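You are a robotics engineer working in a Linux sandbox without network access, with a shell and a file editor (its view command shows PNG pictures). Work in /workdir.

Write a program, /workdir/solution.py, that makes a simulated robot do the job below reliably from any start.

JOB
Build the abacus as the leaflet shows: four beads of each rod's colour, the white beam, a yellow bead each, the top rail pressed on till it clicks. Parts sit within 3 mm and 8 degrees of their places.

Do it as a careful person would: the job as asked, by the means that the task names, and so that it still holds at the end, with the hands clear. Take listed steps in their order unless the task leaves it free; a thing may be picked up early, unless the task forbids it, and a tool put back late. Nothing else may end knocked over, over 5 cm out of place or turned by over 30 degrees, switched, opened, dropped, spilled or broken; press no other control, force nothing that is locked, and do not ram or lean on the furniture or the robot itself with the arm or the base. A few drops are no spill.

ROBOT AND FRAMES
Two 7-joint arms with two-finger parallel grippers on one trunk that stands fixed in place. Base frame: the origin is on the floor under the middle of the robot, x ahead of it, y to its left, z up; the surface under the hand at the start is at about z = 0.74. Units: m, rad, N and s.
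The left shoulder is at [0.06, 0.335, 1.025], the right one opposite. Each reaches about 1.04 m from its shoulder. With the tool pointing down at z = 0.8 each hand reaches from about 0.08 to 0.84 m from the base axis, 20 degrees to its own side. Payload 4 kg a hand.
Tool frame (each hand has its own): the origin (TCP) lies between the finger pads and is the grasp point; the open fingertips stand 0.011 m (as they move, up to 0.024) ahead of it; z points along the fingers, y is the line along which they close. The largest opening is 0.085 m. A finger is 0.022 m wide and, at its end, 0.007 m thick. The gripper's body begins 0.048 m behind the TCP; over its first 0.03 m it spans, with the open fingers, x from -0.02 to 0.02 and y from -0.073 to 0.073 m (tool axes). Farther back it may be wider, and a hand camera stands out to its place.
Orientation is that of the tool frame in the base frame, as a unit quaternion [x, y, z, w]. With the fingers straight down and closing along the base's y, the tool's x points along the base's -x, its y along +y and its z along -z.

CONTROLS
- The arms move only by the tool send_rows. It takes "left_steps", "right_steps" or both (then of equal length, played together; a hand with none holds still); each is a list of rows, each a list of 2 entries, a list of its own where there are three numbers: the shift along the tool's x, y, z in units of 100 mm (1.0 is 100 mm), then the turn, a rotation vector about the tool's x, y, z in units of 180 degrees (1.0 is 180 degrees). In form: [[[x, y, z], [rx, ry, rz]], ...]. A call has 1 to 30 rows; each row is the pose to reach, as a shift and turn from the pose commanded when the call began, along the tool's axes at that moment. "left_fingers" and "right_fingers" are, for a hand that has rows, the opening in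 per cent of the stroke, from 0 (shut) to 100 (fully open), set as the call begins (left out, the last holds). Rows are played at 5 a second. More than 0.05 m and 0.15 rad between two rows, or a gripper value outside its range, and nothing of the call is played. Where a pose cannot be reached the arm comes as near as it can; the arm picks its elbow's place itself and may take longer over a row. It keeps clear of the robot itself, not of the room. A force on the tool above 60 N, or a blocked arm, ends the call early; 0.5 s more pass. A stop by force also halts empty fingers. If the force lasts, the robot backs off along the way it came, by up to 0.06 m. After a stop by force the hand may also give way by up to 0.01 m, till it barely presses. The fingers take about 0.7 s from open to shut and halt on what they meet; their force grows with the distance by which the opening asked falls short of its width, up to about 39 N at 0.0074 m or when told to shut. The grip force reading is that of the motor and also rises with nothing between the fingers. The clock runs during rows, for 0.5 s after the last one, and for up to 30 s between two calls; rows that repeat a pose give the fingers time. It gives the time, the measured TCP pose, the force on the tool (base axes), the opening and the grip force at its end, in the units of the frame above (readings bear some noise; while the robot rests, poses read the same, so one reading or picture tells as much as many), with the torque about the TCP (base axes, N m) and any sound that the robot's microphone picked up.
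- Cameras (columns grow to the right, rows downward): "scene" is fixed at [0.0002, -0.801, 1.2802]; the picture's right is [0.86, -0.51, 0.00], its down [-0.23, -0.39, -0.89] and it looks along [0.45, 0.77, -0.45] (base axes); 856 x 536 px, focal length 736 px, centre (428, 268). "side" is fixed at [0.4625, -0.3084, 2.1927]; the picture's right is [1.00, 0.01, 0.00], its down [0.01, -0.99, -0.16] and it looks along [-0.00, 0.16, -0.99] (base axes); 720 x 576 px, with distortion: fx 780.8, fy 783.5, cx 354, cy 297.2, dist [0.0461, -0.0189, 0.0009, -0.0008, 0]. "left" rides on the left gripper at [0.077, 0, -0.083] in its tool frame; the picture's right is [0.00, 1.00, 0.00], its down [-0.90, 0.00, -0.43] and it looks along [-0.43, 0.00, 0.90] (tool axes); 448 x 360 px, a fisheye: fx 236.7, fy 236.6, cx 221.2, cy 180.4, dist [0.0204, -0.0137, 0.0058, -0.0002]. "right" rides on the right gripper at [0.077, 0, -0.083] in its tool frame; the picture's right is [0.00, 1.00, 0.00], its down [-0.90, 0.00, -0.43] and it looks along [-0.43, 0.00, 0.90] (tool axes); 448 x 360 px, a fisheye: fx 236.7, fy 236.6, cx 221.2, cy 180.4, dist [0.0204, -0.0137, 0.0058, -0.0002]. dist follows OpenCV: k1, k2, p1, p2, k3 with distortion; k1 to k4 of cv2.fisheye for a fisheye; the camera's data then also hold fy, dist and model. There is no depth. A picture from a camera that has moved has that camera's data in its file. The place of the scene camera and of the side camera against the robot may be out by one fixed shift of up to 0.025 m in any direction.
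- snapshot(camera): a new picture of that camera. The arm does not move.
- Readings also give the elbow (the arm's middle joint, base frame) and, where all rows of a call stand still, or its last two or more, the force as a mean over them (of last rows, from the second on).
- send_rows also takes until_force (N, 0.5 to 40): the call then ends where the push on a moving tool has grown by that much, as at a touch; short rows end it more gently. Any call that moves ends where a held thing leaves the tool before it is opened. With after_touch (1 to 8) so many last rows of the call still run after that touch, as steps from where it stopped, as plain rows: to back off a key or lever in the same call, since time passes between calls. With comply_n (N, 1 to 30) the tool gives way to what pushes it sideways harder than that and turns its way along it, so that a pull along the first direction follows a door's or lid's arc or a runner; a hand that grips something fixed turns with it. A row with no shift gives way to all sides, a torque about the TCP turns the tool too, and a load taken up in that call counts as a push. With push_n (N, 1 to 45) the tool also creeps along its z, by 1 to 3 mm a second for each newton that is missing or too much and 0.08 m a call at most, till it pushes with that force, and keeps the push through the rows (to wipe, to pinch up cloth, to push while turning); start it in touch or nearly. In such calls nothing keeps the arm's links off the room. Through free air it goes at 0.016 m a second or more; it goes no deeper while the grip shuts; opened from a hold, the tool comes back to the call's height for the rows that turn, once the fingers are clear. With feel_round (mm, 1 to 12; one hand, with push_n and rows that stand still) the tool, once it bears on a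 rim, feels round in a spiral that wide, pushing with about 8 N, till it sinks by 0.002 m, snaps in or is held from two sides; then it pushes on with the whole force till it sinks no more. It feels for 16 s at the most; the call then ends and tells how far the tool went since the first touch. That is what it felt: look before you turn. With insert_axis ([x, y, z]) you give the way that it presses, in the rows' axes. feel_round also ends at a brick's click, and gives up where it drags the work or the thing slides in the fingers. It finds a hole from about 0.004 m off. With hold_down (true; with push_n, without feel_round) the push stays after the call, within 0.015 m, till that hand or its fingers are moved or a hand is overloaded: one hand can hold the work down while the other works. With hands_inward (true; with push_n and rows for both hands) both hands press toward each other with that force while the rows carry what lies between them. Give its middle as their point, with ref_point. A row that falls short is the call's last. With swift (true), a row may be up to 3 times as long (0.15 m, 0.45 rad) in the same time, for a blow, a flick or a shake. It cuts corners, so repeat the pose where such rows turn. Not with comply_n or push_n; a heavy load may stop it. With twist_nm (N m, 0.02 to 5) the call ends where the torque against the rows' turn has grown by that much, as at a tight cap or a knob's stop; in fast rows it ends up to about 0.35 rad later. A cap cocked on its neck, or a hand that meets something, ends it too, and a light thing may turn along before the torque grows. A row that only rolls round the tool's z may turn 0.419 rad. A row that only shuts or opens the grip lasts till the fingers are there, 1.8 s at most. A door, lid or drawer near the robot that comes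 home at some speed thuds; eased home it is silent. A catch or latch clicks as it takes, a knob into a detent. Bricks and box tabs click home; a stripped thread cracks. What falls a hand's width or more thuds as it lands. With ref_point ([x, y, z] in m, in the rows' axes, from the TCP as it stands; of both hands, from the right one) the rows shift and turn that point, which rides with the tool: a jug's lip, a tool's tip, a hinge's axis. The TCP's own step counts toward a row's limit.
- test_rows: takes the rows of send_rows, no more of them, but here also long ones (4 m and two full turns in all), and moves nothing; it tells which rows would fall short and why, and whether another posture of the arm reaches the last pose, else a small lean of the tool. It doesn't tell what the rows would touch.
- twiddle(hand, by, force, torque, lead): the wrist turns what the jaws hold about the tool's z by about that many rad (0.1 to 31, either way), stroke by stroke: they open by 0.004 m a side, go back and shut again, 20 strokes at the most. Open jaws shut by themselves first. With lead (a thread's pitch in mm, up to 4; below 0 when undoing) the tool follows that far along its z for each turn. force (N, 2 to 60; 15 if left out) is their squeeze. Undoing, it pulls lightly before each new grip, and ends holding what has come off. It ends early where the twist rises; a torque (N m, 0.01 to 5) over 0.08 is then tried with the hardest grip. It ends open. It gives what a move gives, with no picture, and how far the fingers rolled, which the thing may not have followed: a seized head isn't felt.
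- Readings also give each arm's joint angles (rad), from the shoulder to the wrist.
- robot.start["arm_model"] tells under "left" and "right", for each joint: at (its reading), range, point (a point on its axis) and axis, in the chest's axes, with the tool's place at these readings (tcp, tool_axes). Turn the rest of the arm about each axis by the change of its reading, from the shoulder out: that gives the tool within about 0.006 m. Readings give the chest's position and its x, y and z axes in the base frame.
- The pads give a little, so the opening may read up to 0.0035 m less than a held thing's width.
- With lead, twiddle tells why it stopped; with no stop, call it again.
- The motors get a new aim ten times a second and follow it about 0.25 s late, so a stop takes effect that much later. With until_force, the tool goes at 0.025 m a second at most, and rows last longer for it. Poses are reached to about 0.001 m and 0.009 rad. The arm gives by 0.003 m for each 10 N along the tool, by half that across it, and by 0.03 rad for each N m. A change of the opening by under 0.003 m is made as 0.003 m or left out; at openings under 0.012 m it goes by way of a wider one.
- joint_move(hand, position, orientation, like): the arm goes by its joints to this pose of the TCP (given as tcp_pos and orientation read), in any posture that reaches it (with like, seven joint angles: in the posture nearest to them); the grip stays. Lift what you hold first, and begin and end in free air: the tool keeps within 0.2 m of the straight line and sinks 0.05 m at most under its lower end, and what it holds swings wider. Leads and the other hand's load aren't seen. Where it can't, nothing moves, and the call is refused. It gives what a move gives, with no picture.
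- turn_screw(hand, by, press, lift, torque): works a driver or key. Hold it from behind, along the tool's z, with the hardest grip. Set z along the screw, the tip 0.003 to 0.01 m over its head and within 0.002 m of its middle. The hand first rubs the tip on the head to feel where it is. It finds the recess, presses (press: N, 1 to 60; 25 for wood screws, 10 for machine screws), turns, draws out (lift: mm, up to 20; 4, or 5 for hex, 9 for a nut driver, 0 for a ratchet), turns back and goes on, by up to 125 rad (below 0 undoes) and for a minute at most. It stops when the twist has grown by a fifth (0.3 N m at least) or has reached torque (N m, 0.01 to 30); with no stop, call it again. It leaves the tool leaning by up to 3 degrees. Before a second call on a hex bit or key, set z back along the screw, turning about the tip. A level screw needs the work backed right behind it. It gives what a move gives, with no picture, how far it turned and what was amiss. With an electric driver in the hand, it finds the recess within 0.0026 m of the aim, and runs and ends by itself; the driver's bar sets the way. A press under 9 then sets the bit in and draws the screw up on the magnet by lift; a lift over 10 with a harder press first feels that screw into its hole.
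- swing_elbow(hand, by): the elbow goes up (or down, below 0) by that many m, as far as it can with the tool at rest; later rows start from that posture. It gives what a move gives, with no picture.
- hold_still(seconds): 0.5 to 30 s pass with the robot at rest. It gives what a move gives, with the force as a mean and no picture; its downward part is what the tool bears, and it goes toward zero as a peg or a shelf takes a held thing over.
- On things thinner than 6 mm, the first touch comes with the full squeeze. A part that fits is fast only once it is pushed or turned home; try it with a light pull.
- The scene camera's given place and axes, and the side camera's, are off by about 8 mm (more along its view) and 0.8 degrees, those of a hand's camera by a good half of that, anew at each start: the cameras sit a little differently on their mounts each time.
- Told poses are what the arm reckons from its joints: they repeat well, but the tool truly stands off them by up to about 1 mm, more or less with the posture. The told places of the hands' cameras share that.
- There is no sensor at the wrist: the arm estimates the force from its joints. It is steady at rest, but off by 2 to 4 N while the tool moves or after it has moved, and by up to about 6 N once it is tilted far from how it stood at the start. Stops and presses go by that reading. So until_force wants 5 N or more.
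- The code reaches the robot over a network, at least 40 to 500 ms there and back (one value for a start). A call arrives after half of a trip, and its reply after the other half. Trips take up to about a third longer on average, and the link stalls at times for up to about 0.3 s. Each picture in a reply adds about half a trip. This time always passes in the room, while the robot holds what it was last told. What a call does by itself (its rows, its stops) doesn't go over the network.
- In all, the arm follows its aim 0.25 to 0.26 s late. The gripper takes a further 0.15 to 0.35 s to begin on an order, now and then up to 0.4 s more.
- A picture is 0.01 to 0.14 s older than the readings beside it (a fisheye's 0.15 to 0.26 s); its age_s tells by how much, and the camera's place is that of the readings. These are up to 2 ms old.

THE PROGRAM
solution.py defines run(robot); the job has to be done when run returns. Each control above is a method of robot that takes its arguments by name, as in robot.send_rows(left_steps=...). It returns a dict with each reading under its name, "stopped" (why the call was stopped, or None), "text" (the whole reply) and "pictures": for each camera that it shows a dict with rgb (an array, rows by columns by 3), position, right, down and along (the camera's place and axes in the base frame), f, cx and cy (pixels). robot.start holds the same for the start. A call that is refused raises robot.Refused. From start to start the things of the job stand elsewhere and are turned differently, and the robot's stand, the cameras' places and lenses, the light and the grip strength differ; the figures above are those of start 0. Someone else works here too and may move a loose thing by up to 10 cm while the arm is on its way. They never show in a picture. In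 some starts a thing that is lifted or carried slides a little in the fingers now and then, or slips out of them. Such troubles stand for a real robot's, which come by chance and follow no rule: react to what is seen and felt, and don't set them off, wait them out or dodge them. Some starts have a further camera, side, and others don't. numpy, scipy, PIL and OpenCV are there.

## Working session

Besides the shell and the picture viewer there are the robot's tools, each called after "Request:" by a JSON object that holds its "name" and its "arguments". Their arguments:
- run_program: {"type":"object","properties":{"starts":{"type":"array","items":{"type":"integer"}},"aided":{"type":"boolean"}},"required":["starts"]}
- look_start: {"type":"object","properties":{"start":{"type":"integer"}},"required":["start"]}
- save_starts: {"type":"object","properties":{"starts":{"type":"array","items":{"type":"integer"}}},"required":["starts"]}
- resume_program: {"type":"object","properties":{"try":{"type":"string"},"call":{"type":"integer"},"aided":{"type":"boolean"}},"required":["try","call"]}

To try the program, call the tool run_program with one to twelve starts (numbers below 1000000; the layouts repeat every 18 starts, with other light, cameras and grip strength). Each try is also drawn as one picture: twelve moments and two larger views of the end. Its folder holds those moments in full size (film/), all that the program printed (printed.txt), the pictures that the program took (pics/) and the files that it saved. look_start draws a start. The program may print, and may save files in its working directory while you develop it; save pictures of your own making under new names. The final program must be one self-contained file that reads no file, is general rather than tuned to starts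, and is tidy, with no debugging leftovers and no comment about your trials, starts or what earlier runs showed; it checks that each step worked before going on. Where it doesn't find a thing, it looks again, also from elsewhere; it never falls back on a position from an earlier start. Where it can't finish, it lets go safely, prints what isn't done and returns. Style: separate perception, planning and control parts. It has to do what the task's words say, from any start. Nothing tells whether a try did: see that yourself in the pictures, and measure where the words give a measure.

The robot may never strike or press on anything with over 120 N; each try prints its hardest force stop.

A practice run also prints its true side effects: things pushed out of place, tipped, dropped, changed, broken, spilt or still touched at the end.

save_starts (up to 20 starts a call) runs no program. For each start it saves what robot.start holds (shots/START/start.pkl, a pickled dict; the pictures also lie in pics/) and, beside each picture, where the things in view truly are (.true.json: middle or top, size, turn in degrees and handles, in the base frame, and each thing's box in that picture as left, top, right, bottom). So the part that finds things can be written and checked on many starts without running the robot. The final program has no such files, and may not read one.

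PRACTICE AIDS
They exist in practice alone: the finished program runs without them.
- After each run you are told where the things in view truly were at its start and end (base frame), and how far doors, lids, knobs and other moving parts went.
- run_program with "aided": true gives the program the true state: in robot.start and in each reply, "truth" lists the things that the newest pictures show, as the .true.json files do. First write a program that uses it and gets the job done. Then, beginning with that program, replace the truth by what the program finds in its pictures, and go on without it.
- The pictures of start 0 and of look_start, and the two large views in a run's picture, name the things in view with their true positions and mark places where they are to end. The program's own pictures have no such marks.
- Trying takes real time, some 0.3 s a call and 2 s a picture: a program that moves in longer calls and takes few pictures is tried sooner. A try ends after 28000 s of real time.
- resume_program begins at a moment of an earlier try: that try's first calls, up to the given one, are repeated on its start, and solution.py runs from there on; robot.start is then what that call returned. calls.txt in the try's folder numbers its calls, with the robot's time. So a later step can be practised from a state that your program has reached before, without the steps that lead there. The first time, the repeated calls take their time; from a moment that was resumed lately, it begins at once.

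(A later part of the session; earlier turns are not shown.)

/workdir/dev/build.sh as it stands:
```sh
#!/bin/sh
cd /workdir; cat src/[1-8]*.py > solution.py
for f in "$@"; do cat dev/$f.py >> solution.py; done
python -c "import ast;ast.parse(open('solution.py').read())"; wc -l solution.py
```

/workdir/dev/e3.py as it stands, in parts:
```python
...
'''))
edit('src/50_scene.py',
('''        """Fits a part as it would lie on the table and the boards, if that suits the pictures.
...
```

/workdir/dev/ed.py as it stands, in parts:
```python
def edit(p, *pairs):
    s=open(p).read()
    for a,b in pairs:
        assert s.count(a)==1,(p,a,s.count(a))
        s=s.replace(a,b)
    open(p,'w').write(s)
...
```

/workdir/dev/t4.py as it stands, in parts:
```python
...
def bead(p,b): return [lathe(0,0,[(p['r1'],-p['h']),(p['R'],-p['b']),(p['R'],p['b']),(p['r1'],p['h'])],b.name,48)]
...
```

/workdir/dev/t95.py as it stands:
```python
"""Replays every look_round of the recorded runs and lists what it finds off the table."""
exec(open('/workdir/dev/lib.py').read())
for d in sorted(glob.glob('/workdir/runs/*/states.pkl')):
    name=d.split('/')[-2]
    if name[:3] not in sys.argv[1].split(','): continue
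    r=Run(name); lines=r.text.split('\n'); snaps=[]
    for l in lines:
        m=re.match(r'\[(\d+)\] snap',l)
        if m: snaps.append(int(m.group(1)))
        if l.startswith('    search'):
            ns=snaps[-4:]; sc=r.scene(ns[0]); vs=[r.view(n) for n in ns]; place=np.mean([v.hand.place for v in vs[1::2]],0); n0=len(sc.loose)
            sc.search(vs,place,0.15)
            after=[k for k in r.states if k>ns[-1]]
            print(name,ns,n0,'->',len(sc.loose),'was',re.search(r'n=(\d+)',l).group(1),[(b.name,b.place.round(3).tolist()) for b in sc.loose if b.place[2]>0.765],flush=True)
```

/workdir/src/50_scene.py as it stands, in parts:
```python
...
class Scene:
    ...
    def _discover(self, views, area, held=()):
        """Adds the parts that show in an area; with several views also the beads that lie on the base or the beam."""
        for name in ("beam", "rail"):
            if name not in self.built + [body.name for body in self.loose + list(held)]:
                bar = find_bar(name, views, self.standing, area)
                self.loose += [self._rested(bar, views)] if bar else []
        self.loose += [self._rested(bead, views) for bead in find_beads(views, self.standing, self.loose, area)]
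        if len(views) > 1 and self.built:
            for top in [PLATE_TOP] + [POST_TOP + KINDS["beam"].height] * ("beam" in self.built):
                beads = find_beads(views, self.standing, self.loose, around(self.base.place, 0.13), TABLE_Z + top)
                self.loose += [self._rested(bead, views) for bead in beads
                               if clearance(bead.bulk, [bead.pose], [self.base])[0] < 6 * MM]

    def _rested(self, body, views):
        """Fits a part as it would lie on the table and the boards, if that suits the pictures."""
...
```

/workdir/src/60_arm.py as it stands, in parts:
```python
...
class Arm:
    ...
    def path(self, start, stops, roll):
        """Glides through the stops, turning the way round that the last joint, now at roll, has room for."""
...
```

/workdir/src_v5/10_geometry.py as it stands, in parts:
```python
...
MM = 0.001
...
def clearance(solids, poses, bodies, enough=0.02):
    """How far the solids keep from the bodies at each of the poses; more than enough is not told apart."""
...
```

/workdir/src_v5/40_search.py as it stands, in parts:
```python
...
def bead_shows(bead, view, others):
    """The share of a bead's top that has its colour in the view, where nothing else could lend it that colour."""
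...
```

```bash
cd /workdir && cat src/70_plan.py
```

```text
Grip = namedtuple("Grip", "cost hand body tool width opening")
Threading = namedtuple("Threading", "cost tool lift")
Handover = namedtuple("Handover", "cost offer taking width")
Drag = namedtuple("Drag", "cost hand body tool shift")


def cheapest(bounds, assess, patience=40):
    """The option of least cost. The bounds are lower limits of the costs; assess gives an option or None."""
    best = None
    for index in np.argsort(bounds)[:patience]:
        if not np.isfinite(bounds[index]) or (best and best[0] <= bounds[index] + 0.05):
            break
        option = assess(index)
        if option and (best is None or option[0] < best[0]):
            best = option
    return best


@functools.lru_cache(maxsize=None)
def grip_table(name, side=0):
    """Tool poses in a part's frame that grip it from one side, and their costs, by way of gripping and by depth.

    The fingers close across the part. The tool may pitch about their line, and for a bar also roll a little.
    """
    width, height = section(name, side)
    if is_bead(name):
        spins, pitches, rolls = range(0, 360, 15), (*range(-60, 61, 12), 75, -75, 90), (0,)
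        shifts, least_depth = {0: 0.0, 4: 0.3, -4: 0.3, 7: 1.0, -7: 1.0}, 0.0
    else:
        spins, pitches, rolls = (0, 180), (0, 12, -12, 24, -24), (0, 6, -6, 12, -12, 18, -18, 24, -24)
        shifts = {-10: 0.0, -30: 0.4, -50: 1.0, -70: 2.0, -85: 4.0, 40: 3.0, 75: 4.0}
        least_depth = 3 * MM - height / 2
    depths = height / 2 - np.arange(1, 10) * 1.5 * MM
    poses, costs = [], []
    for spin, pitch, roll, shift in itertools.product(spins, pitches, rolls, shifts):
        tool = pointing_down((0, 0, 0), 0, rotvec(turn(Y * pitch * DEG) @ turn(X * roll * DEG)))
        tool = shifted(tool, shift * MM * (tool[:3, 0] if is_bead(name) else X))
        poses.append([spun(SIDES[side], spin * DEG) @ backed(tool, fingertip(width) - depth) for depth in depths])
        cost = shifts[shift] + (pitch / 30) ** 2 + (roll / 10) ** 2 + (depths[0] - depths) / (7.5 * MM)
        spare = depths - least_depth - width / 2 * abs(np.sin(roll * DEG))
        costs.append(np.where(spare > -1e-6, cost + 2 * ramp(spare, 3 * MM, 0), np.inf))
    return np.array(poses), np.array(costs)


def crowding(gaps, least, ample):
    """The cost of passing by something at these gaps: infinite up to the least, none from an ample one on."""
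    return np.where(gaps > least, ramp(gaps, ample, 0), np.inf)


def passes(solids, path, bodies, berth):
    """Whether the solids give each body that berth along the path, or come no nearer to it than at the ends."""
    gaps = (clearance(solids, path, [body], berth) for body in bodies)
    return all(gap.min() > min(gap[0], gap[-1]) - 2 * MM for gap in gaps)


def squared_hold(name, hold):
    """A part's pose in the tool frame, with the turns that make no difference to the part taken out."""
    if not is_bead(name):
        return hold
    z = hold[:3, 2] * (-1 if hold[2, 2] > 0 else 1)
    y = unit(Y - z[1] * z)
    return frame(hold[:3, 3], np.c_[np.cross(y, z), y, z])


def flat_hold(hold):
    """The hold of a bar once its sides lie flat against the pads."""
    across = hold[:3, np.abs(hold[1, :3]).argmax()]
    return frame(hold[:3, 3], turn_between(across * np.sign(across[1]), Y) @ hold[:3, :3])


class Planner:
    """Chooses grips, places and paths. Only one hand is out at a time: the other is taken to be parked."""

    ARM_ROOM = 0.07
    REGRIP_COST = 4.0
    MOST_FALL = 0.088
    RELEASE_SLACK = 10 * MM
    MIDDLE = 0.5, 0.0
    MEETING_PLACES = (0.54, -0.2), (0.46, -0.14), (0.6, -0.12)

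    def __init__(self, scene, hands):
        self.scene, self.hands = scene, hands
        self.failed_grips = []

    def tall_things(self, hand):
        """What a hand cannot pass over."""
        parked = [Body("arm", PARKING_SPACE, other.arm.parked) for other in self.hands if other is not hand]
        return self.scene.standing[1:] + [self.scene.wall, TRUNK] + parked

    def fixtures(self, hand):
        """What a hand must keep well away from."""
        return self.scene.standing[:1] + self.tall_things(hand)

    def raised(self, hand, pose):
        """The pose, lifted till the hand and its load clear the abacus."""
        return hand.arm.drawn_in(shifted(pose, UP * max(0, TRAVEL_Z - lowest(hand.solids(), pose))))

    def vantage(self, hand, pose):
        """The pose, raised, and drawn toward open air till it is clear of all tall things."""
        pose = self.raised(hand, pose)
        inward = (hand.arm.open_air - pose[:3, 3]) * [1, 1, 0]
        poses = [shifted(pose, inward * share) for share in np.linspace(0, 1, 41)]
        return poses[clearance(hand.solids(), poses, self.tall_things(hand)).argmax()]

    def can_follow(self, hand, path):
        """Whether the arm can take the tool along a path, with the elbow off the wall and the forearm off the base."""
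        elbows = hand.arm.elbows(hand.angles, path)
        if elbows is None or elbows[:, 1].max() > max(self.scene.wall.place[1] - self.ARM_ROOM, elbows[0, 1] + 2 * MM):
            return False
        wrists = hand.arm.shoulder + hand.arm.wrist(np.array(path))
        forearm = np.concatenate([wrists + share * (elbows - wrists) for share in (0.2, 0.4, 0.6, 0.8)])
        return all(solid.distance(apply(inverse(body.pose), forearm)).min() > self.ARM_ROOM
                   for body in self.scene.standing for solid in body.bulk)

    def route(self, hand, goal, then=(), offer=None):
        """A free path for the hand to the goal, from where it can go on through the poses in then; or None.

        If the other hand holds a part, it is taken to stay where it is, or to wait at the pose of an offer.
        """
        over, onto = self.raised(hand, hand.aim), self.raised(hand, goal)
        inward = frame(hand.arm.open_air, onto[:3, :3])
        ways = [[over, onto, goal], [over, inward, onto, goal], [over, self.raised(hand, backed(goal, 0.1)), goal]]
        if flat_distance(hand.aim[:3, 3], goal[:3, 3]) < 0.12:
            ways.insert(0, [goal])
        solids, low = hand.solids(), self.scene.standing[:1] + self.scene.loose + self.scene.floors
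        tall = self.tall_things(hand) + [Body("hand", other.solids(), other.pose if offer is None else offer)
                                         for other in self.hands if other is not hand and other.held]
        for stops in ways:
            path = hand.arm.path(hand.aim, stops, hand.angles[6])
            checked = [hand.aim] + [pose for a, b in zip([hand.aim] + path, path) for pose in glide(a, b, step=0.015)]
            if (passes(solids, checked, low, 0.008) and passes(solids, checked, tall, 0.02)
                    and self.can_follow(hand, path + list(then))):
                return path
        return None

    def grip(self, hand, body, step):
        """The best grip of this hand on a lying part, or None."""
        best = self._grip(hand, body, step, 13 * MM, 0.0)
        if best is None or best.cost > 2.0:
            best = min(filter(None, (best, self._grip(hand, body, step, 7 * MM, 0.6))), default=None,
                       key=lambda grip: grip.cost)
        return best

    def _grip(self, hand, body, step, slack, extra):
        side = side_facing(body.name, body.pose)
        width = section(body.name, side)[0]
        solids, floors = hand_solids(width + slack), self.scene.floors
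        table, costs = grip_table(body.name, side)
        tools = body.pose @ table
        costs = extra + costs + hand.arm.strain(tools)
        open_to = np.isfinite(costs)
        tips = solids[:2] + finger_solids(width)[:2]
        costs[open_to] += np.where(clearance(tips, tools[open_to], floors, 2 * MM) > 1.1 * MM, 0, np.inf)
        ways = np.flatnonzero(np.isfinite(costs).any(1))
        depths = costs[ways].argmin(1)
        tools, costs, table = tools[ways, depths], costs[ways, depths], table[ways, depths]
        if not len(ways):
            return None

        lifted = tools + np.outer(np.r_[UP, 0], [0, 0, 0, 5 * MM])
        room = np.minimum(clearance(solids, tools, [other for other in self.scene.loose if other is not body], 0.008),
                          clearance(solids, lifted, floors, 0.008))
        berth = np.minimum(*(clearance(solids, tools @ frame(-UP * back), self.fixtures(hand), 0.02)
                             for back in (0, APPROACH)))
        costs += 3 * crowding(room, MM, 0.008) ** 2 + 2 * crowding(berth, 4 * MM, 0.02) ** 2
        costs += 0.15 * np.linalg.norm(tools[:, :3, 1] - hand.pose[:3, 1], axis=1)
        for failed in self.failed_grips:
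            alike = np.linalg.norm(tools[:, :3, 3] - failed[:3, 3], axis=1) < 0.02
            costs += 1.5 * alike * (tools[:, :3, 1] @ failed[:3, 1]) ** 8
        holds = [squared_hold(body.name, inverse(pose)) for pose in table]
        _, samples, groups = np.unique(np.round([(*hold[:3, 2], hold[0, 3]) for hold in holds], 2) + 0.0, axis=0,
                                       return_index=True, return_inverse=True)
        grouped = [np.where(groups == group, costs, np.inf) for group in range(len(samples))]

        def assess_tool(index):
            before = hand.arm.drawn_in(backed(tools[index], APPROACH))
            approach = [before] + glide(before, tools[index], step=0.01)
            if (clearance(solids, approach, self.fixtures(hand), 0.008).min() > 2 * MM
                    and clearance(solids, approach, self.scene.loose, 0.008).min() > 0.5 * MM
                    and self.route(hand, before, approach)):
                return Grip(costs[index], hand, body, tools[index], width, width + slack)
            return None

        def assess_hold(group):
            grip = cheapest(grouped[group], assess_tool, 8)
            return grip and grip._replace(cost=grip.cost + self._onward(hand, holds[grouped[group].argmin()], step))

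        return cheapest([alike.min() + min(self._seatings(hand, holds[sample], step)[1].min(), self.REGRIP_COST)
                         for alike, sample in zip(grouped, samples)], assess_hold, 15)

    def _onward(self, hand, hold, step):
        """What it costs to get a part that is held so to its seat, if need be by way of another grip."""
        threading = self.threading(hand, hold, step)
        return min(threading.cost, self.REGRIP_COST) if threading else self.REGRIP_COST

    def _seatings(self, hand, hold, step):
        """The tool's poses that have a part, held so, in its seat, and how awkward each is."""
        spins = np.arange(0, 360, 15 if is_bead(step.name) else 180) * DEG
        tools = self.scene.base.pose @ np.array([spun(step.seat, spin) for spin in spins]) @ inverse(hold)
        over_rods = frame(UP * (RAIL_TOP + 5 * MM + KINDS[step.name].height / 2 - step.seat[2, 3])) @ tools
        return tools, hand.arm.strain(over_rods) + 0.5 * np.sin(spins) ** 2

    def threading(self, hand, hold, step, like=None):
        """How to bring a part that is held so to its seat: the tool's pose there, and how far above to let go.

        Given an earlier plan to be like, it keeps to that unless another is clearly better.
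        """
        kind, bead = KINDS[step.name], is_bead(step.name)
        if abs(hold[1, 2]) > np.sin((15 if bead else 3) * DEG):
            return None
        top = TRAVEL_Z - TABLE_Z + kind.height / 2 - step.seat[2, 3]
        most = min(self.MOST_FALL, ROD_TOP - 0.02 + kind.height / 2 - step.seat[2, 3]) if bead else 0.0
        tools, bounds = self._seatings(hand, hold, step)
        if like:
            bounds += [0.5 * (offset(tool, like.tool)[1] > 8 * DEG) for tool in tools]
        lifts = np.linspace(top, 0, int(top / (3 * MM)) + 1)
        solids = hand_solids(kind.width + self.RELEASE_SLACK)

        def assess(index):
            descent = [shifted(tools[index], UP * lift) for lift in lifts]
            free = np.logical_and.accumulate(clearance(solids, descent, self.fixtures(hand), 4 * MM) > 3 * MM)
            if not free[0] or lifts[free][-1] > most:
                return None
            fall = lifts[free][-1]
            return Threading(bounds[index] + bead * ramp(fall, most - 0.025, most + 1e-6), tools[index], fall)

        return cheapest(bounds, assess)

    def free_spots(self, name, side):
        """Level frames on the table and the boards where a part can lie with that side up, and their costs."""
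        spots = itertools.product(np.arange(0.33, 0.71, 0.025), np.arange(-0.4, 0.41, 0.025), range(0, 360, 30))
        spots = np.array([upright((x, y, TABLE_Z), yaw * DEG) for x, y, yaw in spots])
        width = section(name, side)[0]
        half = np.array([width if is_bead(name) else BAR_LENGTH, width]) / 2 / MM
        footprint = box((*-half, 1), (*half, 25))
        corners = spots[:, :3, :3] @ footprint.corners.T + spots[:, :3, 3:]
        room = clearance([footprint], spots, self.scene.boards, 0.04)
        for board in self.scene.boards:
            local = apply(inverse(board.pose), corners.transpose(0, 2, 1))
            inset = (board.solids[0].high - np.abs(local))[..., :2].min(axis=(1, 2))
            spots[inset > 0, 2, 3] += BOARD_THICKNESS
            room = np.where(inset > 0, inset + 0.015, room)
        room = np.minimum(room, clearance([footprint], spots, self.scene.loose, 0.04))
        berth = clearance([footprint], spots, self.scene.standing, 0.11)
        costs = 2 * crowding(room, 0.02, 0.04) + 3 * crowding(berth, 0.05, 0.11)
        free = np.isfinite(costs) & (corners[:, 0].min(1) > 0.3)
        return spots[free], costs[free]

    def resting(self, hand, step):
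        """The tool's pose that lays the held part on a free spot, handy for a better grip; or None."""
        side = side_facing(step.name, hand.hold, -UP)
        width, height = section(step.name, side)
        level = inverse(hand.hold @ SIDES[side])
        excess = max(0, angle_between(level[:3, 2], -UP) - 35 * DEG)
        tipped = frame(axes=turn(unit(np.cross(level[:3, 2], -UP)) * excess)) @ level
        solids = hand_solids(width + self.RELEASE_SLACK) + finger_solids(width)
        floor = min(lowest(KINDS[step.name].solids, tipped @ hand.hold), lowest(solids, tipped) - MM)
        spots, costs = self.free_spots(step.name, side)
        tools = spots @ shifted(tipped, -UP * floor)

        plain = [(other, pitch, pointing_down((0, 0, 0), 0, Y * pitch * DEG) @ frame(-UP * 0.016))
                 for other in self.hands for pitch in (0, 12, 24)]
        taker, _, taking = min(plain, key=lambda way: way[1] / 50 + self._onward(way[0], inverse(way[2]), step))
        regrips = np.array([spots @ upright(UP * height / 2, spin) @ taking for spin in (0, np.pi)])
        costs += hand.arm.strain(tools) + taker.arm.strain(regrips).min(0)
        costs += 2 * np.linalg.norm(tools[:, :2, 3] - hand.pose[:2, 3], axis=1)

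        def assess(index):
            tool = tools[index]
            above = shifted(tool, UP * APPROACH)
            if (clearance(solids, [tool], self.fixtures(hand) + self.scene.loose)[0] > 0.008
                    and self.route(hand, above, glide(above, tool))):
                return costs[index], tool
            return None

        best = cheapest(costs, assess)

    def dragging(self, hand, body):
        """How the shut fingertips, set on a part's top, draw it into the open; or None."""
        top = body.place + UP * (body.place[2] - lowest(body.bulk, body.pose))
        tools = np.array([pointing_down(top, yaw * DEG, Y * pitch * DEG)
                          @ frame((np.clip(pitch, -11, 11) * MM, 0, -fingertip(0.0)))
                          for yaw in range(0, 360, 15) for pitch in (0, 20, -20, 35, -35, 50, -50, 62)])
        solids, others = hand_solids(0.0), [other for other in self.scene.loose if other is not body]
        obstacles = self.fixtures(hand) + others
        room = clearance(solids, tools, obstacles + self.scene.floors, 0.012)
        strains = hand.arm.strain(tools) + 2 * crowding(room, 3 * MM, 0.012)

        shifts = [turn(UP * way * DEG) @ X * length for way in range(0, 360, 15) for length in (0.04, 0.07, 0.1)]
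        prospects = []
        for shift in shifts:
            track = [shifted(body.pose, shift * share + UP * 2 * MM) for share in np.linspace(0, 1, 11)]
            gaps, end = clearance(body.bulk, track, obstacles + self.scene.floors, MM), track[-1][:3, 3]
            berth = clearance(body.bulk, track[-1:], self.scene.standing, 0.1)[0]
            space = clearance(body.bulk, track[-1:], others, 0.025)[0]
            prospects.append(np.inf if gaps.min() < gaps[0] - MM else
                             2 * (1 - berth / 0.1) + 2 * (1 - space / 0.025) + 10 * flat_distance(end, self.MIDDLE))

        def assess(index):
            tool, shift = tools[index // len(shifts)], shifts[index % len(shifts)]
            start, end = shifted(tool, UP * 6 * MM), shifted(tool, shift)
            path = glide(backed(start, APPROACH), start, step=0.01) + glide(tool, end, step=0.01)
            if (clearance(solids, path + [backed(end, APPROACH / 2)], obstacles, 4 * MM).min() > 3 * MM
                    and self.route(hand, backed(start, APPROACH), path)):
                return Drag(costs[index], hand, body, tool, shift)
            return None

        costs = np.add.outer(strains, prospects).ravel()
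        return cheapest(costs, assess, 200)

    def handover(self, giver, taker):
        """How a bar is turned by a quarter toward its top: the giver's pose, and the taker's in the bar's frame."""
        name, solids, options = giver.held, hand_solids(taker.opening), []
        offers = [(1.5 * rank, pointing_down((x, y, TRAVEL_Z + 0.04), yaw * DEG, X * roll * DEG))
                  for rank, (x, y) in enumerate(self.MEETING_PLACES) for yaw in range(0, 360, 20) for roll in (45, -45)]
        for side in (1, 3) if side_facing(name, giver.hold, -UP) == 2 else (0,):
            table, costs = grip_table(name, side)
            takings, costs = table[np.arange(len(table)), costs.argmin(1)], costs.min(1)
            relative = giver.hold @ takings
            costs += crowding(clearance(solids, relative, [Body("hand", solids, frame())]), 0.015, 0.02)
            costs[np.linalg.norm(relative[:, :3, 3], axis=1) < 0.06] = np.inf
            for extra, offer in offers:
                tools = offer @ relative
                own_sides = taker.arm.side * (offer[1, 2] - tools[:, 1, 2]) > 1.0
                totals = np.where(own_sides, extra + costs + giver.arm.strain(offer) + taker.arm.strain(tools), np.inf)
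                options.append(Handover(totals.min(), offer, takings[totals.argmin()], section(name, side)[0]))

        def assess(index):
            option = options[index]
            bar, retreat = option.offer @ giver.hold, glide(option.offer, backed(option.offer, APPROACH))
            approach = glide(backed(bar @ option.taking, APPROACH), bar @ option.taking, step=0.01)
            if (clearance(solids, approach, [Body("hand", solids, option.offer)] + self.scene.standing).min() > 0.015
                    and all(clearance(solids, poses, self.fixtures(hand)).min() > 0
                            and clearance(KINDS[name].solids[:1], [bar], self.fixtures(hand))[0] > 0
                            for hand, poses in ((giver, [option.offer] + retreat), (taker, approach)))
                    and self.route(giver, option.offer, retreat)
                    and self.route(taker, backed(approach[-1], APPROACH), approach, option.offer)):
                return option
            return None

        return cheapest([option.cost for option in options], assess)

    def lookout(self, hand, step, tool):
        """From where the hand sees both the held part and the rods: above the seat, or with a bar beside it."""
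        pose, across = self.raised(hand, tool), self.scene.base.pose[:3, 1]
        if is_bead(step.name):
            return pose
        return self.vantage(hand, shifted(pose, -0.1 * across * np.sign(across @ hand.arm.wrist(pose))))

    def inspections(self, hand, seat):
        """Poses that look at a seat from either side of the row of rods, the handier one first."""
        base, sides = self.scene.base.pose, []
        for side in (1, -1):
            place = apply(base, (seat[0, 3], side * 0.1, 0))
            poses = [self.vantage(hand, pointing_down(place, yaw_of(base) + spin)) for spin in (0, np.pi)]
            pose = min(poses, key=lambda pose: hand.arm.strain(pose) + offset(pose, hand.pose)[1] / np.pi)
            sides.append((np.linalg.norm(hand.arm.wrist(pose)) + flat_distance(pose[:3, 3], place), side, pose))
        return [pose for _, _, pose in sorted(sides)]

    def pressing(self, hand, point):
        """The tool's pose, as upright as reach allows, with the shut fingertips at a point."""
        outward = unit((point - hand.arm.shoulder) * [1, 1, 0])
        yaw = np.arctan2(outward[1], outward[0]) + np.pi
        tools = [backed(pointing_down(point, yaw, Y * lean * DEG), fingertip(0.0)) for lean in range(0, 36, 5)]
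        return next((tool for tool in tools if np.isfinite(hand.arm.strain(shifted(tool, UP * 0.02)))), None)
```

```bash
cd /workdir && python - <<'EOF'
import sys
sys.path.insert(0,'dev')
from ed import *
edit('src/50_scene.py',("""                self.loose += [self._rested(bead, views) for bead in beads
                               if clearance(bead.bulk, [bead.pose], [self.base])[0] < 6 * MM]
""","""                self.loose += [self._rested(bead, views) for bead in beads if self._lies_on_abacus(bead, views)]

    def _lies_on_abacus(self, bead, views):
        \"\"\"Whether a bead touches the abacus and shows as more than the beads that are threaded already.\"\"\"
        return (clearance(bead.bulk, [bead.pose], [self.base])[0] < 6 * MM
                and any(bead_shows(bead, view, self.standing) > 0.4 for view in views))
"""))
EOF
time python dev/t95.py 021,022,026,029,030 2>&1 | tail -40
```

```text
021_start30 [57, 59, 61, 63] 17 -> 17 was 17 []
021_start30 [183, 185, 187, 189] 11 -> 11 was 11 []
022_start34 [305, 307, 309, 311] 2 -> 2 was 2 []
022_start36 [73, 75, 77, 79] 16 -> 16 was 18 []
022_start40 [154, 156, 158, 160] 10 -> 11 was 11 []
022_start42 [237, 239, 241, 243] 5 -> 5 was 5 []
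022_start42 [382, 384, 386, 388] 0 -> 1 was 1 []
026_start56 [189, 191, 193, 195] 8 -> 8 was 8 []
026_start58 [105, 107, 109, 111] 13 -> 14 was 14 []
026_start59 [227, 229, 231, 233] 5 -> 6 was 7 []
026_start65 [169, 171, 173, 175] 10 -> 10 was 10 []
026_start65 [307, 309, 311, 313] 2 -> 2 was 2 []
029_start66 [57, 59, 61, 63] 17 -> 17 was 17 []
029_start67 [292, 294, 296, 298] 1 -> 2 was 2 []
029_start70 [262, 264, 266, 268] 4 -> 5 was 5 []
029_start71 [288, 292, 294, 305] 2 -> 2 was 2 []
029_start73 [57, 59, 61, 63] 17 -> 17 was 17 []
029_start73 [123, 125, 127, 129] 13 -> 14 was 14 []
029_start73 [346, 348, 350, 352] 0 -> 1 was 3 []
030_start71 [5, 7, 9, 11] 2 -> 2 was 4 []
real	1m53.510s
user	1m54.432s
sys	0m0.285s
```

```bash
cd /workdir && cat src/10_geometry.py src/20_models.py src/60_arm.py
```

```text
"""Builds the school abacus with two arms and their hand cameras.

Geometry    frames, convex solids and the models of the parts
Perception  finds the parts by colour and fits their outlines to the pictures
Planning    arm kinematics, clearances, grips and paths
Control     moves, grips and the steps of the leaflet, each with its check
"""
import functools
import itertools
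from collections import Counter, namedtuple

import cv2
import numpy as np
from scipy.optimize import linprog
from scipy.spatial import ConvexHull
from scipy.spatial.transform import Rotation

# ============================================================================
# Geometry
# ============================================================================

MM = 0.001
DEG = np.pi / 180
X, Y, UP = np.eye(3)


def unit(v):
    v = np.asarray(v, float)
    return v / np.maximum(np.linalg.norm(v, axis=-1, keepdims=True), 1e-12)


def turn(rotvec):
    """The rotation matrix of a rotation vector."""
    return cv2.Rodrigues(np.asarray(rotvec, float).reshape(3, 1))[0]


def rotvec(matrix):
    return Rotation.from_matrix(matrix).as_rotvec()


def turn_between(a, b):
    """The smallest rotation that takes direction a to direction b."""
    a, b = unit(a), unit(b)
    axis = np.cross(a, b)
    return turn(unit(axis) * np.arctan2(np.linalg.norm(axis), a @ b))


def angle_between(a, b):
    return float(np.arccos(np.clip(unit(a) @ unit(b), -1, 1)))


def frame(place=(0, 0, 0), axes=None):
    """A pose as a 4 x 4 matrix."""
    pose = np.eye(4)
    pose[:3, 3] = place
    if axes is not None:
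        pose[:3, :3] = axes
    return pose


def upright(place, yaw=0.0):
    return frame(place, turn(UP * yaw))


def inverse(pose):
    return frame(-pose[:3, :3].T @ pose[:3, 3], pose[:3, :3].T)


def shifted(pose, shift):
    return frame(pose[:3, 3] + shift, pose[:3, :3])


def spun(pose, angle):
    """The pose turned about its own z."""
    return pose @ upright((0, 0, 0), angle)


def apply(pose, points):
    return np.asarray(points, float) @ pose[:3, :3].T + pose[:3, 3]


def yaw_of(pose):
    return float(np.arctan2(pose[1, 0], pose[0, 0]))


def tilt_of(pose):
    return angle_between(pose[:3, 2], UP)


def wrap(angle):
    return (angle + np.pi) % (2 * np.pi) - np.pi


def flat_distance(a, b):
    return float(np.hypot(a[0] - b[0], a[1] - b[1]))


def offset(a, b):
    """The distance and the angle between two poses."""
    return float(np.linalg.norm(a[:3, 3] - b[:3, 3])), float(np.linalg.norm(rotvec(a[:3, :3].T @ b[:3, :3])))


def ramp(value, zero, one):
    return np.clip((value - zero) / (one - zero), 0, 1)


class Solid:
    """A convex solid of one paint. A mark is a flat patch on another solid."""

    def __init__(self, corners, paint=None, mark=False):
        self.corners = np.asarray(corners, float)
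        self.paint, self.mark = paint, mark
        hull = ConvexHull(self.corners)
        self.planes, face = np.unique(hull.equations.round(7), axis=0, return_inverse=True)
        face = face.ravel()
        edges = [(face[i], face[j], *np.delete(hull.simplices[i], k))
                 for i, row in enumerate(hull.neighbors) for k, j in enumerate(row)
                 if face[i] < face[j]]
        self.edges = np.array(edges)
        self.low, self.high = self.corners.min(0), self.corners.max(0)
        self.middle = (self.low + self.high) / 2
        self.radius = np.linalg.norm(self.corners - self.middle, axis=1).max()

    def outline(self, eye, spacing):
        """Points on the outline seen from eye, its direction there and the length each stands for.

        The spacing is an angle at the eye.
        """
        facing = self.planes[:, :3] @ eye + self.planes[:, 3] > 0
        rim = self.edges[facing[self.edges[:, 0]] != facing[self.edges[:, 1]]]
        a, b = self.corners[rim[:, 2]], self.corners[rim[:, 3]]
        span = np.linalg.norm(unit(a - eye) - unit(b - eye), axis=1) / spacing
        count = np.maximum(1, span.round().astype(int))
        edge = np.repeat(np.arange(len(rim)), count)
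        part = (np.arange(len(edge)) - (np.cumsum(count) - count)[edge] + 0.5) / count[edge]
        return a[edge] + (b - a)[edge] * part[:, None], unit(b - a)[edge], (span / count)[edge]

    def moved(self, pose):
        return Solid(apply(pose, self.corners), self.paint, self.mark)

    def entry(self, eye, points, grow=0.0):
        """Where the rays from eye (0) through points (1) enter this solid; infinite where they miss it."""
        ways = points - eye
        near = np.linalg.norm(np.cross(unit(ways), self.middle - eye), axis=1) < self.radius + 2 * abs(grow)
        entry = np.full(len(points), np.inf)
        rate = ways[near] @ self.planes[:, :3].T
        rate[np.abs(rate) < 1e-12] = 1e-12
        reach = (grow - self.planes[:, :3] @ eye - self.planes[:, 3]) / rate
        enter = np.where(rate < 0, reach, 0).max(1, initial=0)
        leave = np.where(rate > 0, reach, np.inf).min(1, initial=np.inf)
        entry[near] = np.where(enter < leave, enter, np.inf)
        return entry

    def distance(self, points):
        """The distance of points from the box round this solid."""
        return np.linalg.norm(np.maximum(np.maximum(self.low - points, points - self.high), 0), axis=-1)

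    def gaps(self, poses, other):
        """A lower bound of the distance from another solid, for each of this one's poses in the other's frame."""
        axes, places = poses[:, :3, :3], poses[:, :3, 3:]
        mine = axes @ self.corners.T + places
        theirs = axes.transpose(0, 2, 1) @ (other.corners.T - places)
        return np.maximum(((other.planes[:, :3] @ mine).min(2) + other.planes[:, 3]).max(1),
                          ((self.planes[:, :3] @ theirs).min(2) + self.planes[:, 3]).max(1))


class Body:
    """A rigid thing: its solids, the solids that it carries, its pose and how far that is trusted before a fit."""

    def __init__(self, name, solids, pose, cargo=()):
        self.name, self.solids, self.cargo = name, solids, list(cargo)
        self.expect(0.02, 0.02, 0.5, 0.5, pose)

    @property
    def place(self):
        return self.pose[:3, 3]

    @property
    def bulk(self):
        return [solid for solid in self.solids if not solid.mark] + self.cargo

    def expect_along(self, axes, shifts, turns, pose=None):
        """Sets the pose that a fit starts from, and by how much it may be out along and about the given axes."""
        self.prior = self.pose = self.pose if pose is None else pose
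        self.axes, self.spread = axes, np.r_[shifts, turns]
        return self

    def expect(self, across, height, tilt, yaw, pose=None):
        return self.expect_along(np.eye(3), (across, across, height), (tilt, tilt, yaw), pose)

    def hides(self, eye, points, grow=0.0):
        back = inverse(self.pose)
        eye, points = apply(back, eye), apply(back, points)
        return np.any([solid.entry(eye, points, grow) < 1 for solid in self.bulk], axis=0)


def lowest(solids, pose):
    """The height of the lowest corner of solids at that pose."""
    return min(apply(pose, solid.corners)[:, 2].min() for solid in solids)


def clearance(solids, poses, bodies, enough=0.02):
    """How far the solids keep from the bodies at each of the poses; more than enough is not told apart."""
    poses = np.asarray(poses)
    least = np.full(len(poses), enough)
    for body in bodies:
        local = inverse(body.pose) @ poses
        for solid in solids:
            middles = local[:, :3, :3] @ solid.middle + local[:, :3, 3]
            for other in body.bulk:
                near = other.distance(middles) - solid.radius < least
                if near.any():
                    least[near] = np.minimum(least[near], solid.gaps(local[near], other))
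    return least


def box(low, high, paint=None, mark=False):
    return Solid(np.array(list(itertools.product(*zip(low, high)))) * MM, paint, mark)


def mirrored(corners, paint):
    """The solid that has these corners and their mirror images in all three planes of its frame."""
    return Solid([np.multiply(corner, signs) * MM
                  for corner in corners for signs in itertools.product((-1, 1), repeat=3)], paint)


def lathe(x, y, profile, paint=None, sides=32, mark=False):
    """A solid of revolution about the upright through (x, y); the profile lists (radius, z) in mm."""
    angles = np.arange(sides) * 2 * np.pi / sides
    fill = 2 / (1 + np.cos(np.pi / sides))
    return Solid(np.array([(x + r * fill * np.cos(a), y + r * fill * np.sin(a), z)
                           for r, z in profile for a in angles]) * MM, paint, mark)


def spot(x, y, z, radius, paint):
    return lathe(x, y, [(radius, z - 0.01), (radius, z + 0.01)], paint, mark=True)


# The robot; its hand is given in the tool frame. Solids are given in mm.

STROKE = 0.085
FINGERS_DOWN = np.diag([-1.0, 1.0, -1.0])
PALM = box((-20, -35, -90), (20, 35, -60))
HAND_BACK = [box((-20, -35, -78), (20, 35, -48)), lathe(0, 0, [(41, -140), (41, -95), (36, -78)], sides=12),
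             lathe(0, 0, [(47, -360), (47, -140)], sides=12), box((35, -18, -122), (107, 18, -75)),
             box((30, -47, -182), (93, 47, -146)), box((-63, -22, -128), (-35, 22, -87))]
# What a parked arm takes up, with a margin and down to the table.
PARKING_SPACE = [box((-520, -113, -490), (147, 113, 320))]
TRUNK = Body("trunk", [box((-300, -450, 0), (130, 450, 1600))], frame())


def fingertip(opening):
    """How far the fingertips stand ahead of the tool's origin at that opening."""
    return np.sqrt(0.0575 ** 2 - (opening / 2 - 0.0066) ** 2) - 0.033


@functools.lru_cache(maxsize=64)
def finger_solids(opening):
    half, tip = opening / 2 / MM, fingertip(opening) / MM
    pad = (11, half, tip), (11, half + 7, tip), (11, half, tip - 38), (11, half + 14, tip - 38)
    links = ((20, half + 1, tip - 39), (20, half + 13, tip - 39), (14, half + 31, tip - 46),
             (20, 6, -76), (15, 70, -72), (15, 70, -90))
    return [Solid(np.array([(face * x, side * y, z) for x, y, z in profile for face in (-1, 1)]) * MM)
            for profile in (pad, links) for side in (-1, 1)]


def hand_solids(opening):
    return finger_solids(round(opening, 4)) + HAND_BACK


# The room and the kit. A loose part's origin is its middle; that of the other things is on the table.

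TABLE_Z = 0.74
TABLE_AREA = (0.16, 1.08), (-0.7, 0.7)
TABLE = [box((0, -1500, -100), (1500, 1500, 0))]
WALL = [box((-500, 0, 0), (1500, 100, 800)), box((-500, -15, 800), (1500, 100, 2500))]  # with a margin higher up
WALL_GUESS = 0.52
BOARD_THICKNESS = 8 * MM
BOARD = [box((-150, -125, 2), (150, 125, 8), "board")]
LEAFLET_LEAN = 31 * DEG
LEAFLET = [box((0, -210, 0), (2, 210, 297), "white"),
           Solid(np.array([(x, y, z) for x, z in ((3, 3), (3, 280), (140, 85)) for y in (-127, 127)]) * MM)]
LEAFLET_FOOT = [box((0, -210, 0), (190, 210, 4))]

PLATE_TOP, POST_TOP, ROD_TOP, RAIL_TOP = 25.5 * MM, 114 * MM, 167 * MM, 175 * MM
RODS, DOWELS, DOT_SIDE = (-45, 0, 45), (-88, 88), -29
ROD_COLOURS = ("red", "blue", "green")
BEAD_COLOURS = ROD_COLOURS + ("yellow",)
BEADS_PER_ROD = 4
BAR_LENGTH = 202 * MM

Kind = namedtuple("Kind", "solids width height")
KINDS = {colour: Kind([lathe(0, 0, [(9, -9), (18, -4), (18, 4), (9, 9)], colour), spot(0, 0, 4, 18, "edge"),
                       spot(0, 0, 7.4, 3.5, "hole"), spot(0, 0, -7.4, 3.5, "hole")], 36 * MM, 18 * MM)
         for colour in BEAD_COLOURS}
BEAD_RINGS = [spot(0, 0, z, radius, "edge") for radius, z in ((18, 4), (9, 9), (4.9, 9), (3.5, 7.4))]
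KINDS["beam"] = Kind([box((-101, -13, -6), (101, 13, 5.9)), box((-101, -13, 5.9), (101, 13, 6), "white")]
                     + [spot(x, 0, 6, 3.5 if x in RODS else 5.5, "hole") for x in RODS + DOWELS], 26 * MM, 12 * MM)
KINDS["rail"] = Kind([mirrored([(101, 12.8, 7.3), (99.5, 12.8, 8.8)], "wood")]
                     + [box((-99.5, -12.8, z), (99.5, 12.8, z + 0.02), "edge", mark=True) for z in (8.8, -8.82)],
                     26 * MM, 18 * MM)
SIDES = [frame(axes=turn(X * quarters * np.pi / 2)) for quarters in range(4)]


def part(name, pose):
    return Body(name, KINDS[name].solids, pose)


def is_bead(name):
    return name in BEAD_COLOURS


def side_facing(name, pose, direction=UP):
    """Which of a bar's four SIDES, counted from its top, faces that way; a bead is taken to have a top only."""
    return 0 if is_bead(name) else int(np.argmax([(pose @ side)[:3, 2] @ direction for side in SIDES]))


def section(name, side):
    """A part's width and height with that side up."""
    kind = KINDS[name]
    return (kind.height, kind.width) if side % 2 else (kind.width, kind.height)


def base_solids(dots=()):
    solids = [box((-104.8, -39.8, 3), (104.8, 39.8, 25), "wood")]
    for x in DOWELS:
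        solids += [box((x - 10.7, -12.7, 25), (x + 10.7, 12.7, 113.8), "wood"),
                   lathe(x, 0, [(5, 113.8), (5, 166), (3.5, 168)], "wood", 20)]
    solids += [lathe(x, 0, [(3, 25), (3, 164.5), (2, 166.5)], "edge", 16) for x in RODS]
    return solids + [spot(x, DOT_SIDE, 25, 6.7, colour) for x, colour in zip(RODS, dots)]


Step = namedtuple("Step", "name seat title")


def leaflet_steps(dots):
    """The parts in the leaflet's order, each with its seat in the base's frame."""
    bead, beam, rail = (KINDS[name].height for name in ("yellow", "beam", "rail"))
    rods = {colour: RODS[dots.index(colour)] * MM for colour in ROD_COLOURS}
    steps = [Step(colour, frame((x, 0, PLATE_TOP + (level + 0.5) * bead)), f"{colour} bead {level + 1}")
             for colour, x in rods.items() for level in range(BEADS_PER_ROD)]
    steps.append(Step("beam", frame((0, 0, POST_TOP + beam / 2)), "white beam"))
    steps += [Step("yellow", frame((x, 0, POST_TOP + beam + bead / 2)), f"yellow bead on the {colour} rod")
              for colour, x in rods.items()]
    return steps + [Step("rail", frame((0, 0, RAIL_TOP - rail / 2)), "top rail")]


# ============================================================================
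# Planning
# ============================================================================

ROW_LENGTH, ROW_TURN = 0.035, 0.13
TRAVEL_Z = TABLE_Z + RAIL_TOP + 0.015
APPROACH = 0.06


def pointing_down(place, yaw, lean=(0, 0, 0)):
    """A tool pose; the lean is a rotation vector in the tool's axes."""
    return frame(place, turn(UP * yaw) @ FINGERS_DOWN @ turn(lean))


def yaw_and_lean(pose):
    lean = turn_between(-pose[2, :3], UP)
    return yaw_of(pose[:3, :3] @ lean.T @ FINGERS_DOWN), rotvec(lean)


def backed(pose, distance):
    return shifted(pose, -distance * pose[:3, 2])


def glide(start, end, laps=0, step=ROW_LENGTH):
    """The poses from start to end, a row apart; laps adds whole turns about the upright."""
    (yaw, lean), (end_yaw, end_lean) = yaw_and_lean(start), yaw_and_lean(end)
    shift, swing, sway = end[:3, 3] - start[:3, 3], wrap(end_yaw - yaw) + 2 * np.pi * laps, end_lean - lean
    rows = max(1, int(np.ceil(max(np.linalg.norm(shift) / step, (abs(swing) + np.linalg.norm(sway)) / ROW_TURN))))
    return [pointing_down(start[:3, 3] + shift * k, yaw + swing * k, lean + sway * k)
            for k in np.arange(1, rows + 1) / rows]


class Arm:
    """The kinematics of one arm."""

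    MOST_STRETCH, LEAST_STRETCH = 0.98, 0.35
    MOST_TILT = 65 * DEG
    ROLL_PER_YAW = 0.88
    EASY_POSTURE = [0.0, 0.2, 0.0, 1.7, 0.0, 1.2, 0.0]

    def __init__(self, start, name):
        model = start["arm_model"][name]
        chest = frame(start["chest position"], Rotation.from_matrix(np.transpose(start["chest axes"])).as_matrix())
        self.side = 1 if name == "left" else -1
        self.angles, self.limits = np.array(model["at"]), np.array(model["range"])
        self.points, self.axes = apply(chest, model["point"]), unit(model["axis"]) @ chest[:3, :3].T
        self.tool = chest @ frame(model["tcp"], Rotation.from_matrix(np.transpose(model["tool_axes"])).as_matrix())
        self.shoulder, elbow, wrist = self.points[[1, 3, 5]]
        self.span = np.linalg.norm(elbow - self.shoulder) + np.linalg.norm(wrist - elbow)
        self.hand_length = np.linalg.norm(self.tool[:3, 3] - wrist)
        self.parked = pointing_down((0.42, 0.36 * self.side, 1.06), np.pi)
        self.open_air = np.array([0.42, 0.18 * self.side, 1.06])

    def forward(self, angles):
        """The tool's pose, and a point and the axis of each joint."""
        carry, points, axes = np.eye(4), [], []
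        for point, axis, change in zip(self.points, self.axes, angles - self.angles):
            points.append(apply(carry, point))
            axes.append(carry[:3, :3] @ axis)
            spin = turn(axis * change)
            carry = carry @ frame(point - spin @ point, spin)
        return carry @ self.tool, np.array(points), np.array(axes)

    def elbows(self, angles, path):
        """The elbow's places while the tool follows the path by least joint motion; None if it cannot."""
        elbows = []
        for goal in path:
            for _ in range(6):
                tool, points, axes = self.forward(angles)
                error = np.r_[goal[:3, 3] - tool[:3, 3], rotvec(goal[:3, :3] @ tool[:3, :3].T)]
                if np.abs(error).max() < 2 * MM:
                    break
                slopes = np.vstack([np.cross(axes, tool[:3, 3] - points).T, axes.T])
                angles = angles + slopes.T @ np.linalg.solve(slopes @ slopes.T + 1e-6 * np.eye(6), error)
            else:
                return None
            if np.any((angles < self.limits[:, 0] + 0.05) | (angles > self.limits[:, 1] - 0.05)):
                return None
            elbows.append(points[3])
        return np.array(elbows)

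    def wrist(self, poses):
        """The wrist's place as seen from the shoulder."""
        return poses[..., :3, 3] - self.hand_length * poses[..., :3, 2] - self.shoulder

    def bearing(self, poses):
        wrist = self.wrist(poses)
        return np.arctan2(wrist[..., 1], wrist[..., 0])

    def strain(self, poses):
        """How awkward tool poses are for this arm; infinite out of reach."""
        stretch = np.linalg.norm(self.wrist(poses), axis=-1) / self.span
        roll = wrap(np.arctan2(poses[..., 0, 1], -poses[..., 1, 1]) - self.bearing(poses))
        tilt = np.arccos(np.clip(-poses[..., 2, 2], -1, 1))
        across = -self.side * poses[..., 1, 3]
        cost = (2 * (roll / np.pi) ** 4 + (tilt / (45 * DEG)) ** 2 + 2 * ramp(across, 0, 0.3) ** 2
                + ramp(stretch, 0.93, self.MOST_STRETCH) ** 2 + 3 * ramp(stretch, 0.55, self.LEAST_STRETCH) ** 2)
        within = (stretch < self.MOST_STRETCH) & (stretch > self.LEAST_STRETCH) & (tilt < self.MOST_TILT)
        return np.where(within, cost, np.inf)

    def drawn_in(self, pose):
        """The pose, shifted level toward the shoulder as far as reach demands."""
        wrist = self.wrist(pose)
        excess = np.hypot(*wrist[:2]) - np.sqrt((self.MOST_STRETCH * self.span) ** 2 - wrist[2] ** 2) + 0.1 * MM
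        return shifted(pose, -unit(wrist * [1, 1, 0]) * max(excess, 0))

    def path(self, start, stops, roll):
        """Glides through the stops, turning the way round that the last joint, now at roll, has room for."""
        path = []
        for stop in stops:
            swing = wrap(yaw_and_lean(stop)[0] - yaw_and_lean(start)[0]) - (self.bearing(stop) - self.bearing(start))
            rolls = {laps: roll - self.side * self.ROLL_PER_YAW * (swing + 2 * np.pi * laps) for laps in (0, -1, 1)}
            laps = 0 if abs(rolls[0]) + 0.1 * abs(swing) < 2.9 else min(rolls, key=lambda laps: abs(rolls[laps]))
            if max(offset(start, stop)) > 0.1 * MM or not path:
                path += glide(start, stop, laps)
            start, roll = stop, rolls[laps]
        return path
```

```bash
cd /workdir && rm -rf src_v6 && cp -r src src_v6 && sh dev/build.sh dev && df -h /workdir | tail -1
```

```text
2162 solution.py
/dev/vda        252G  4.6G   77G   6% /
```

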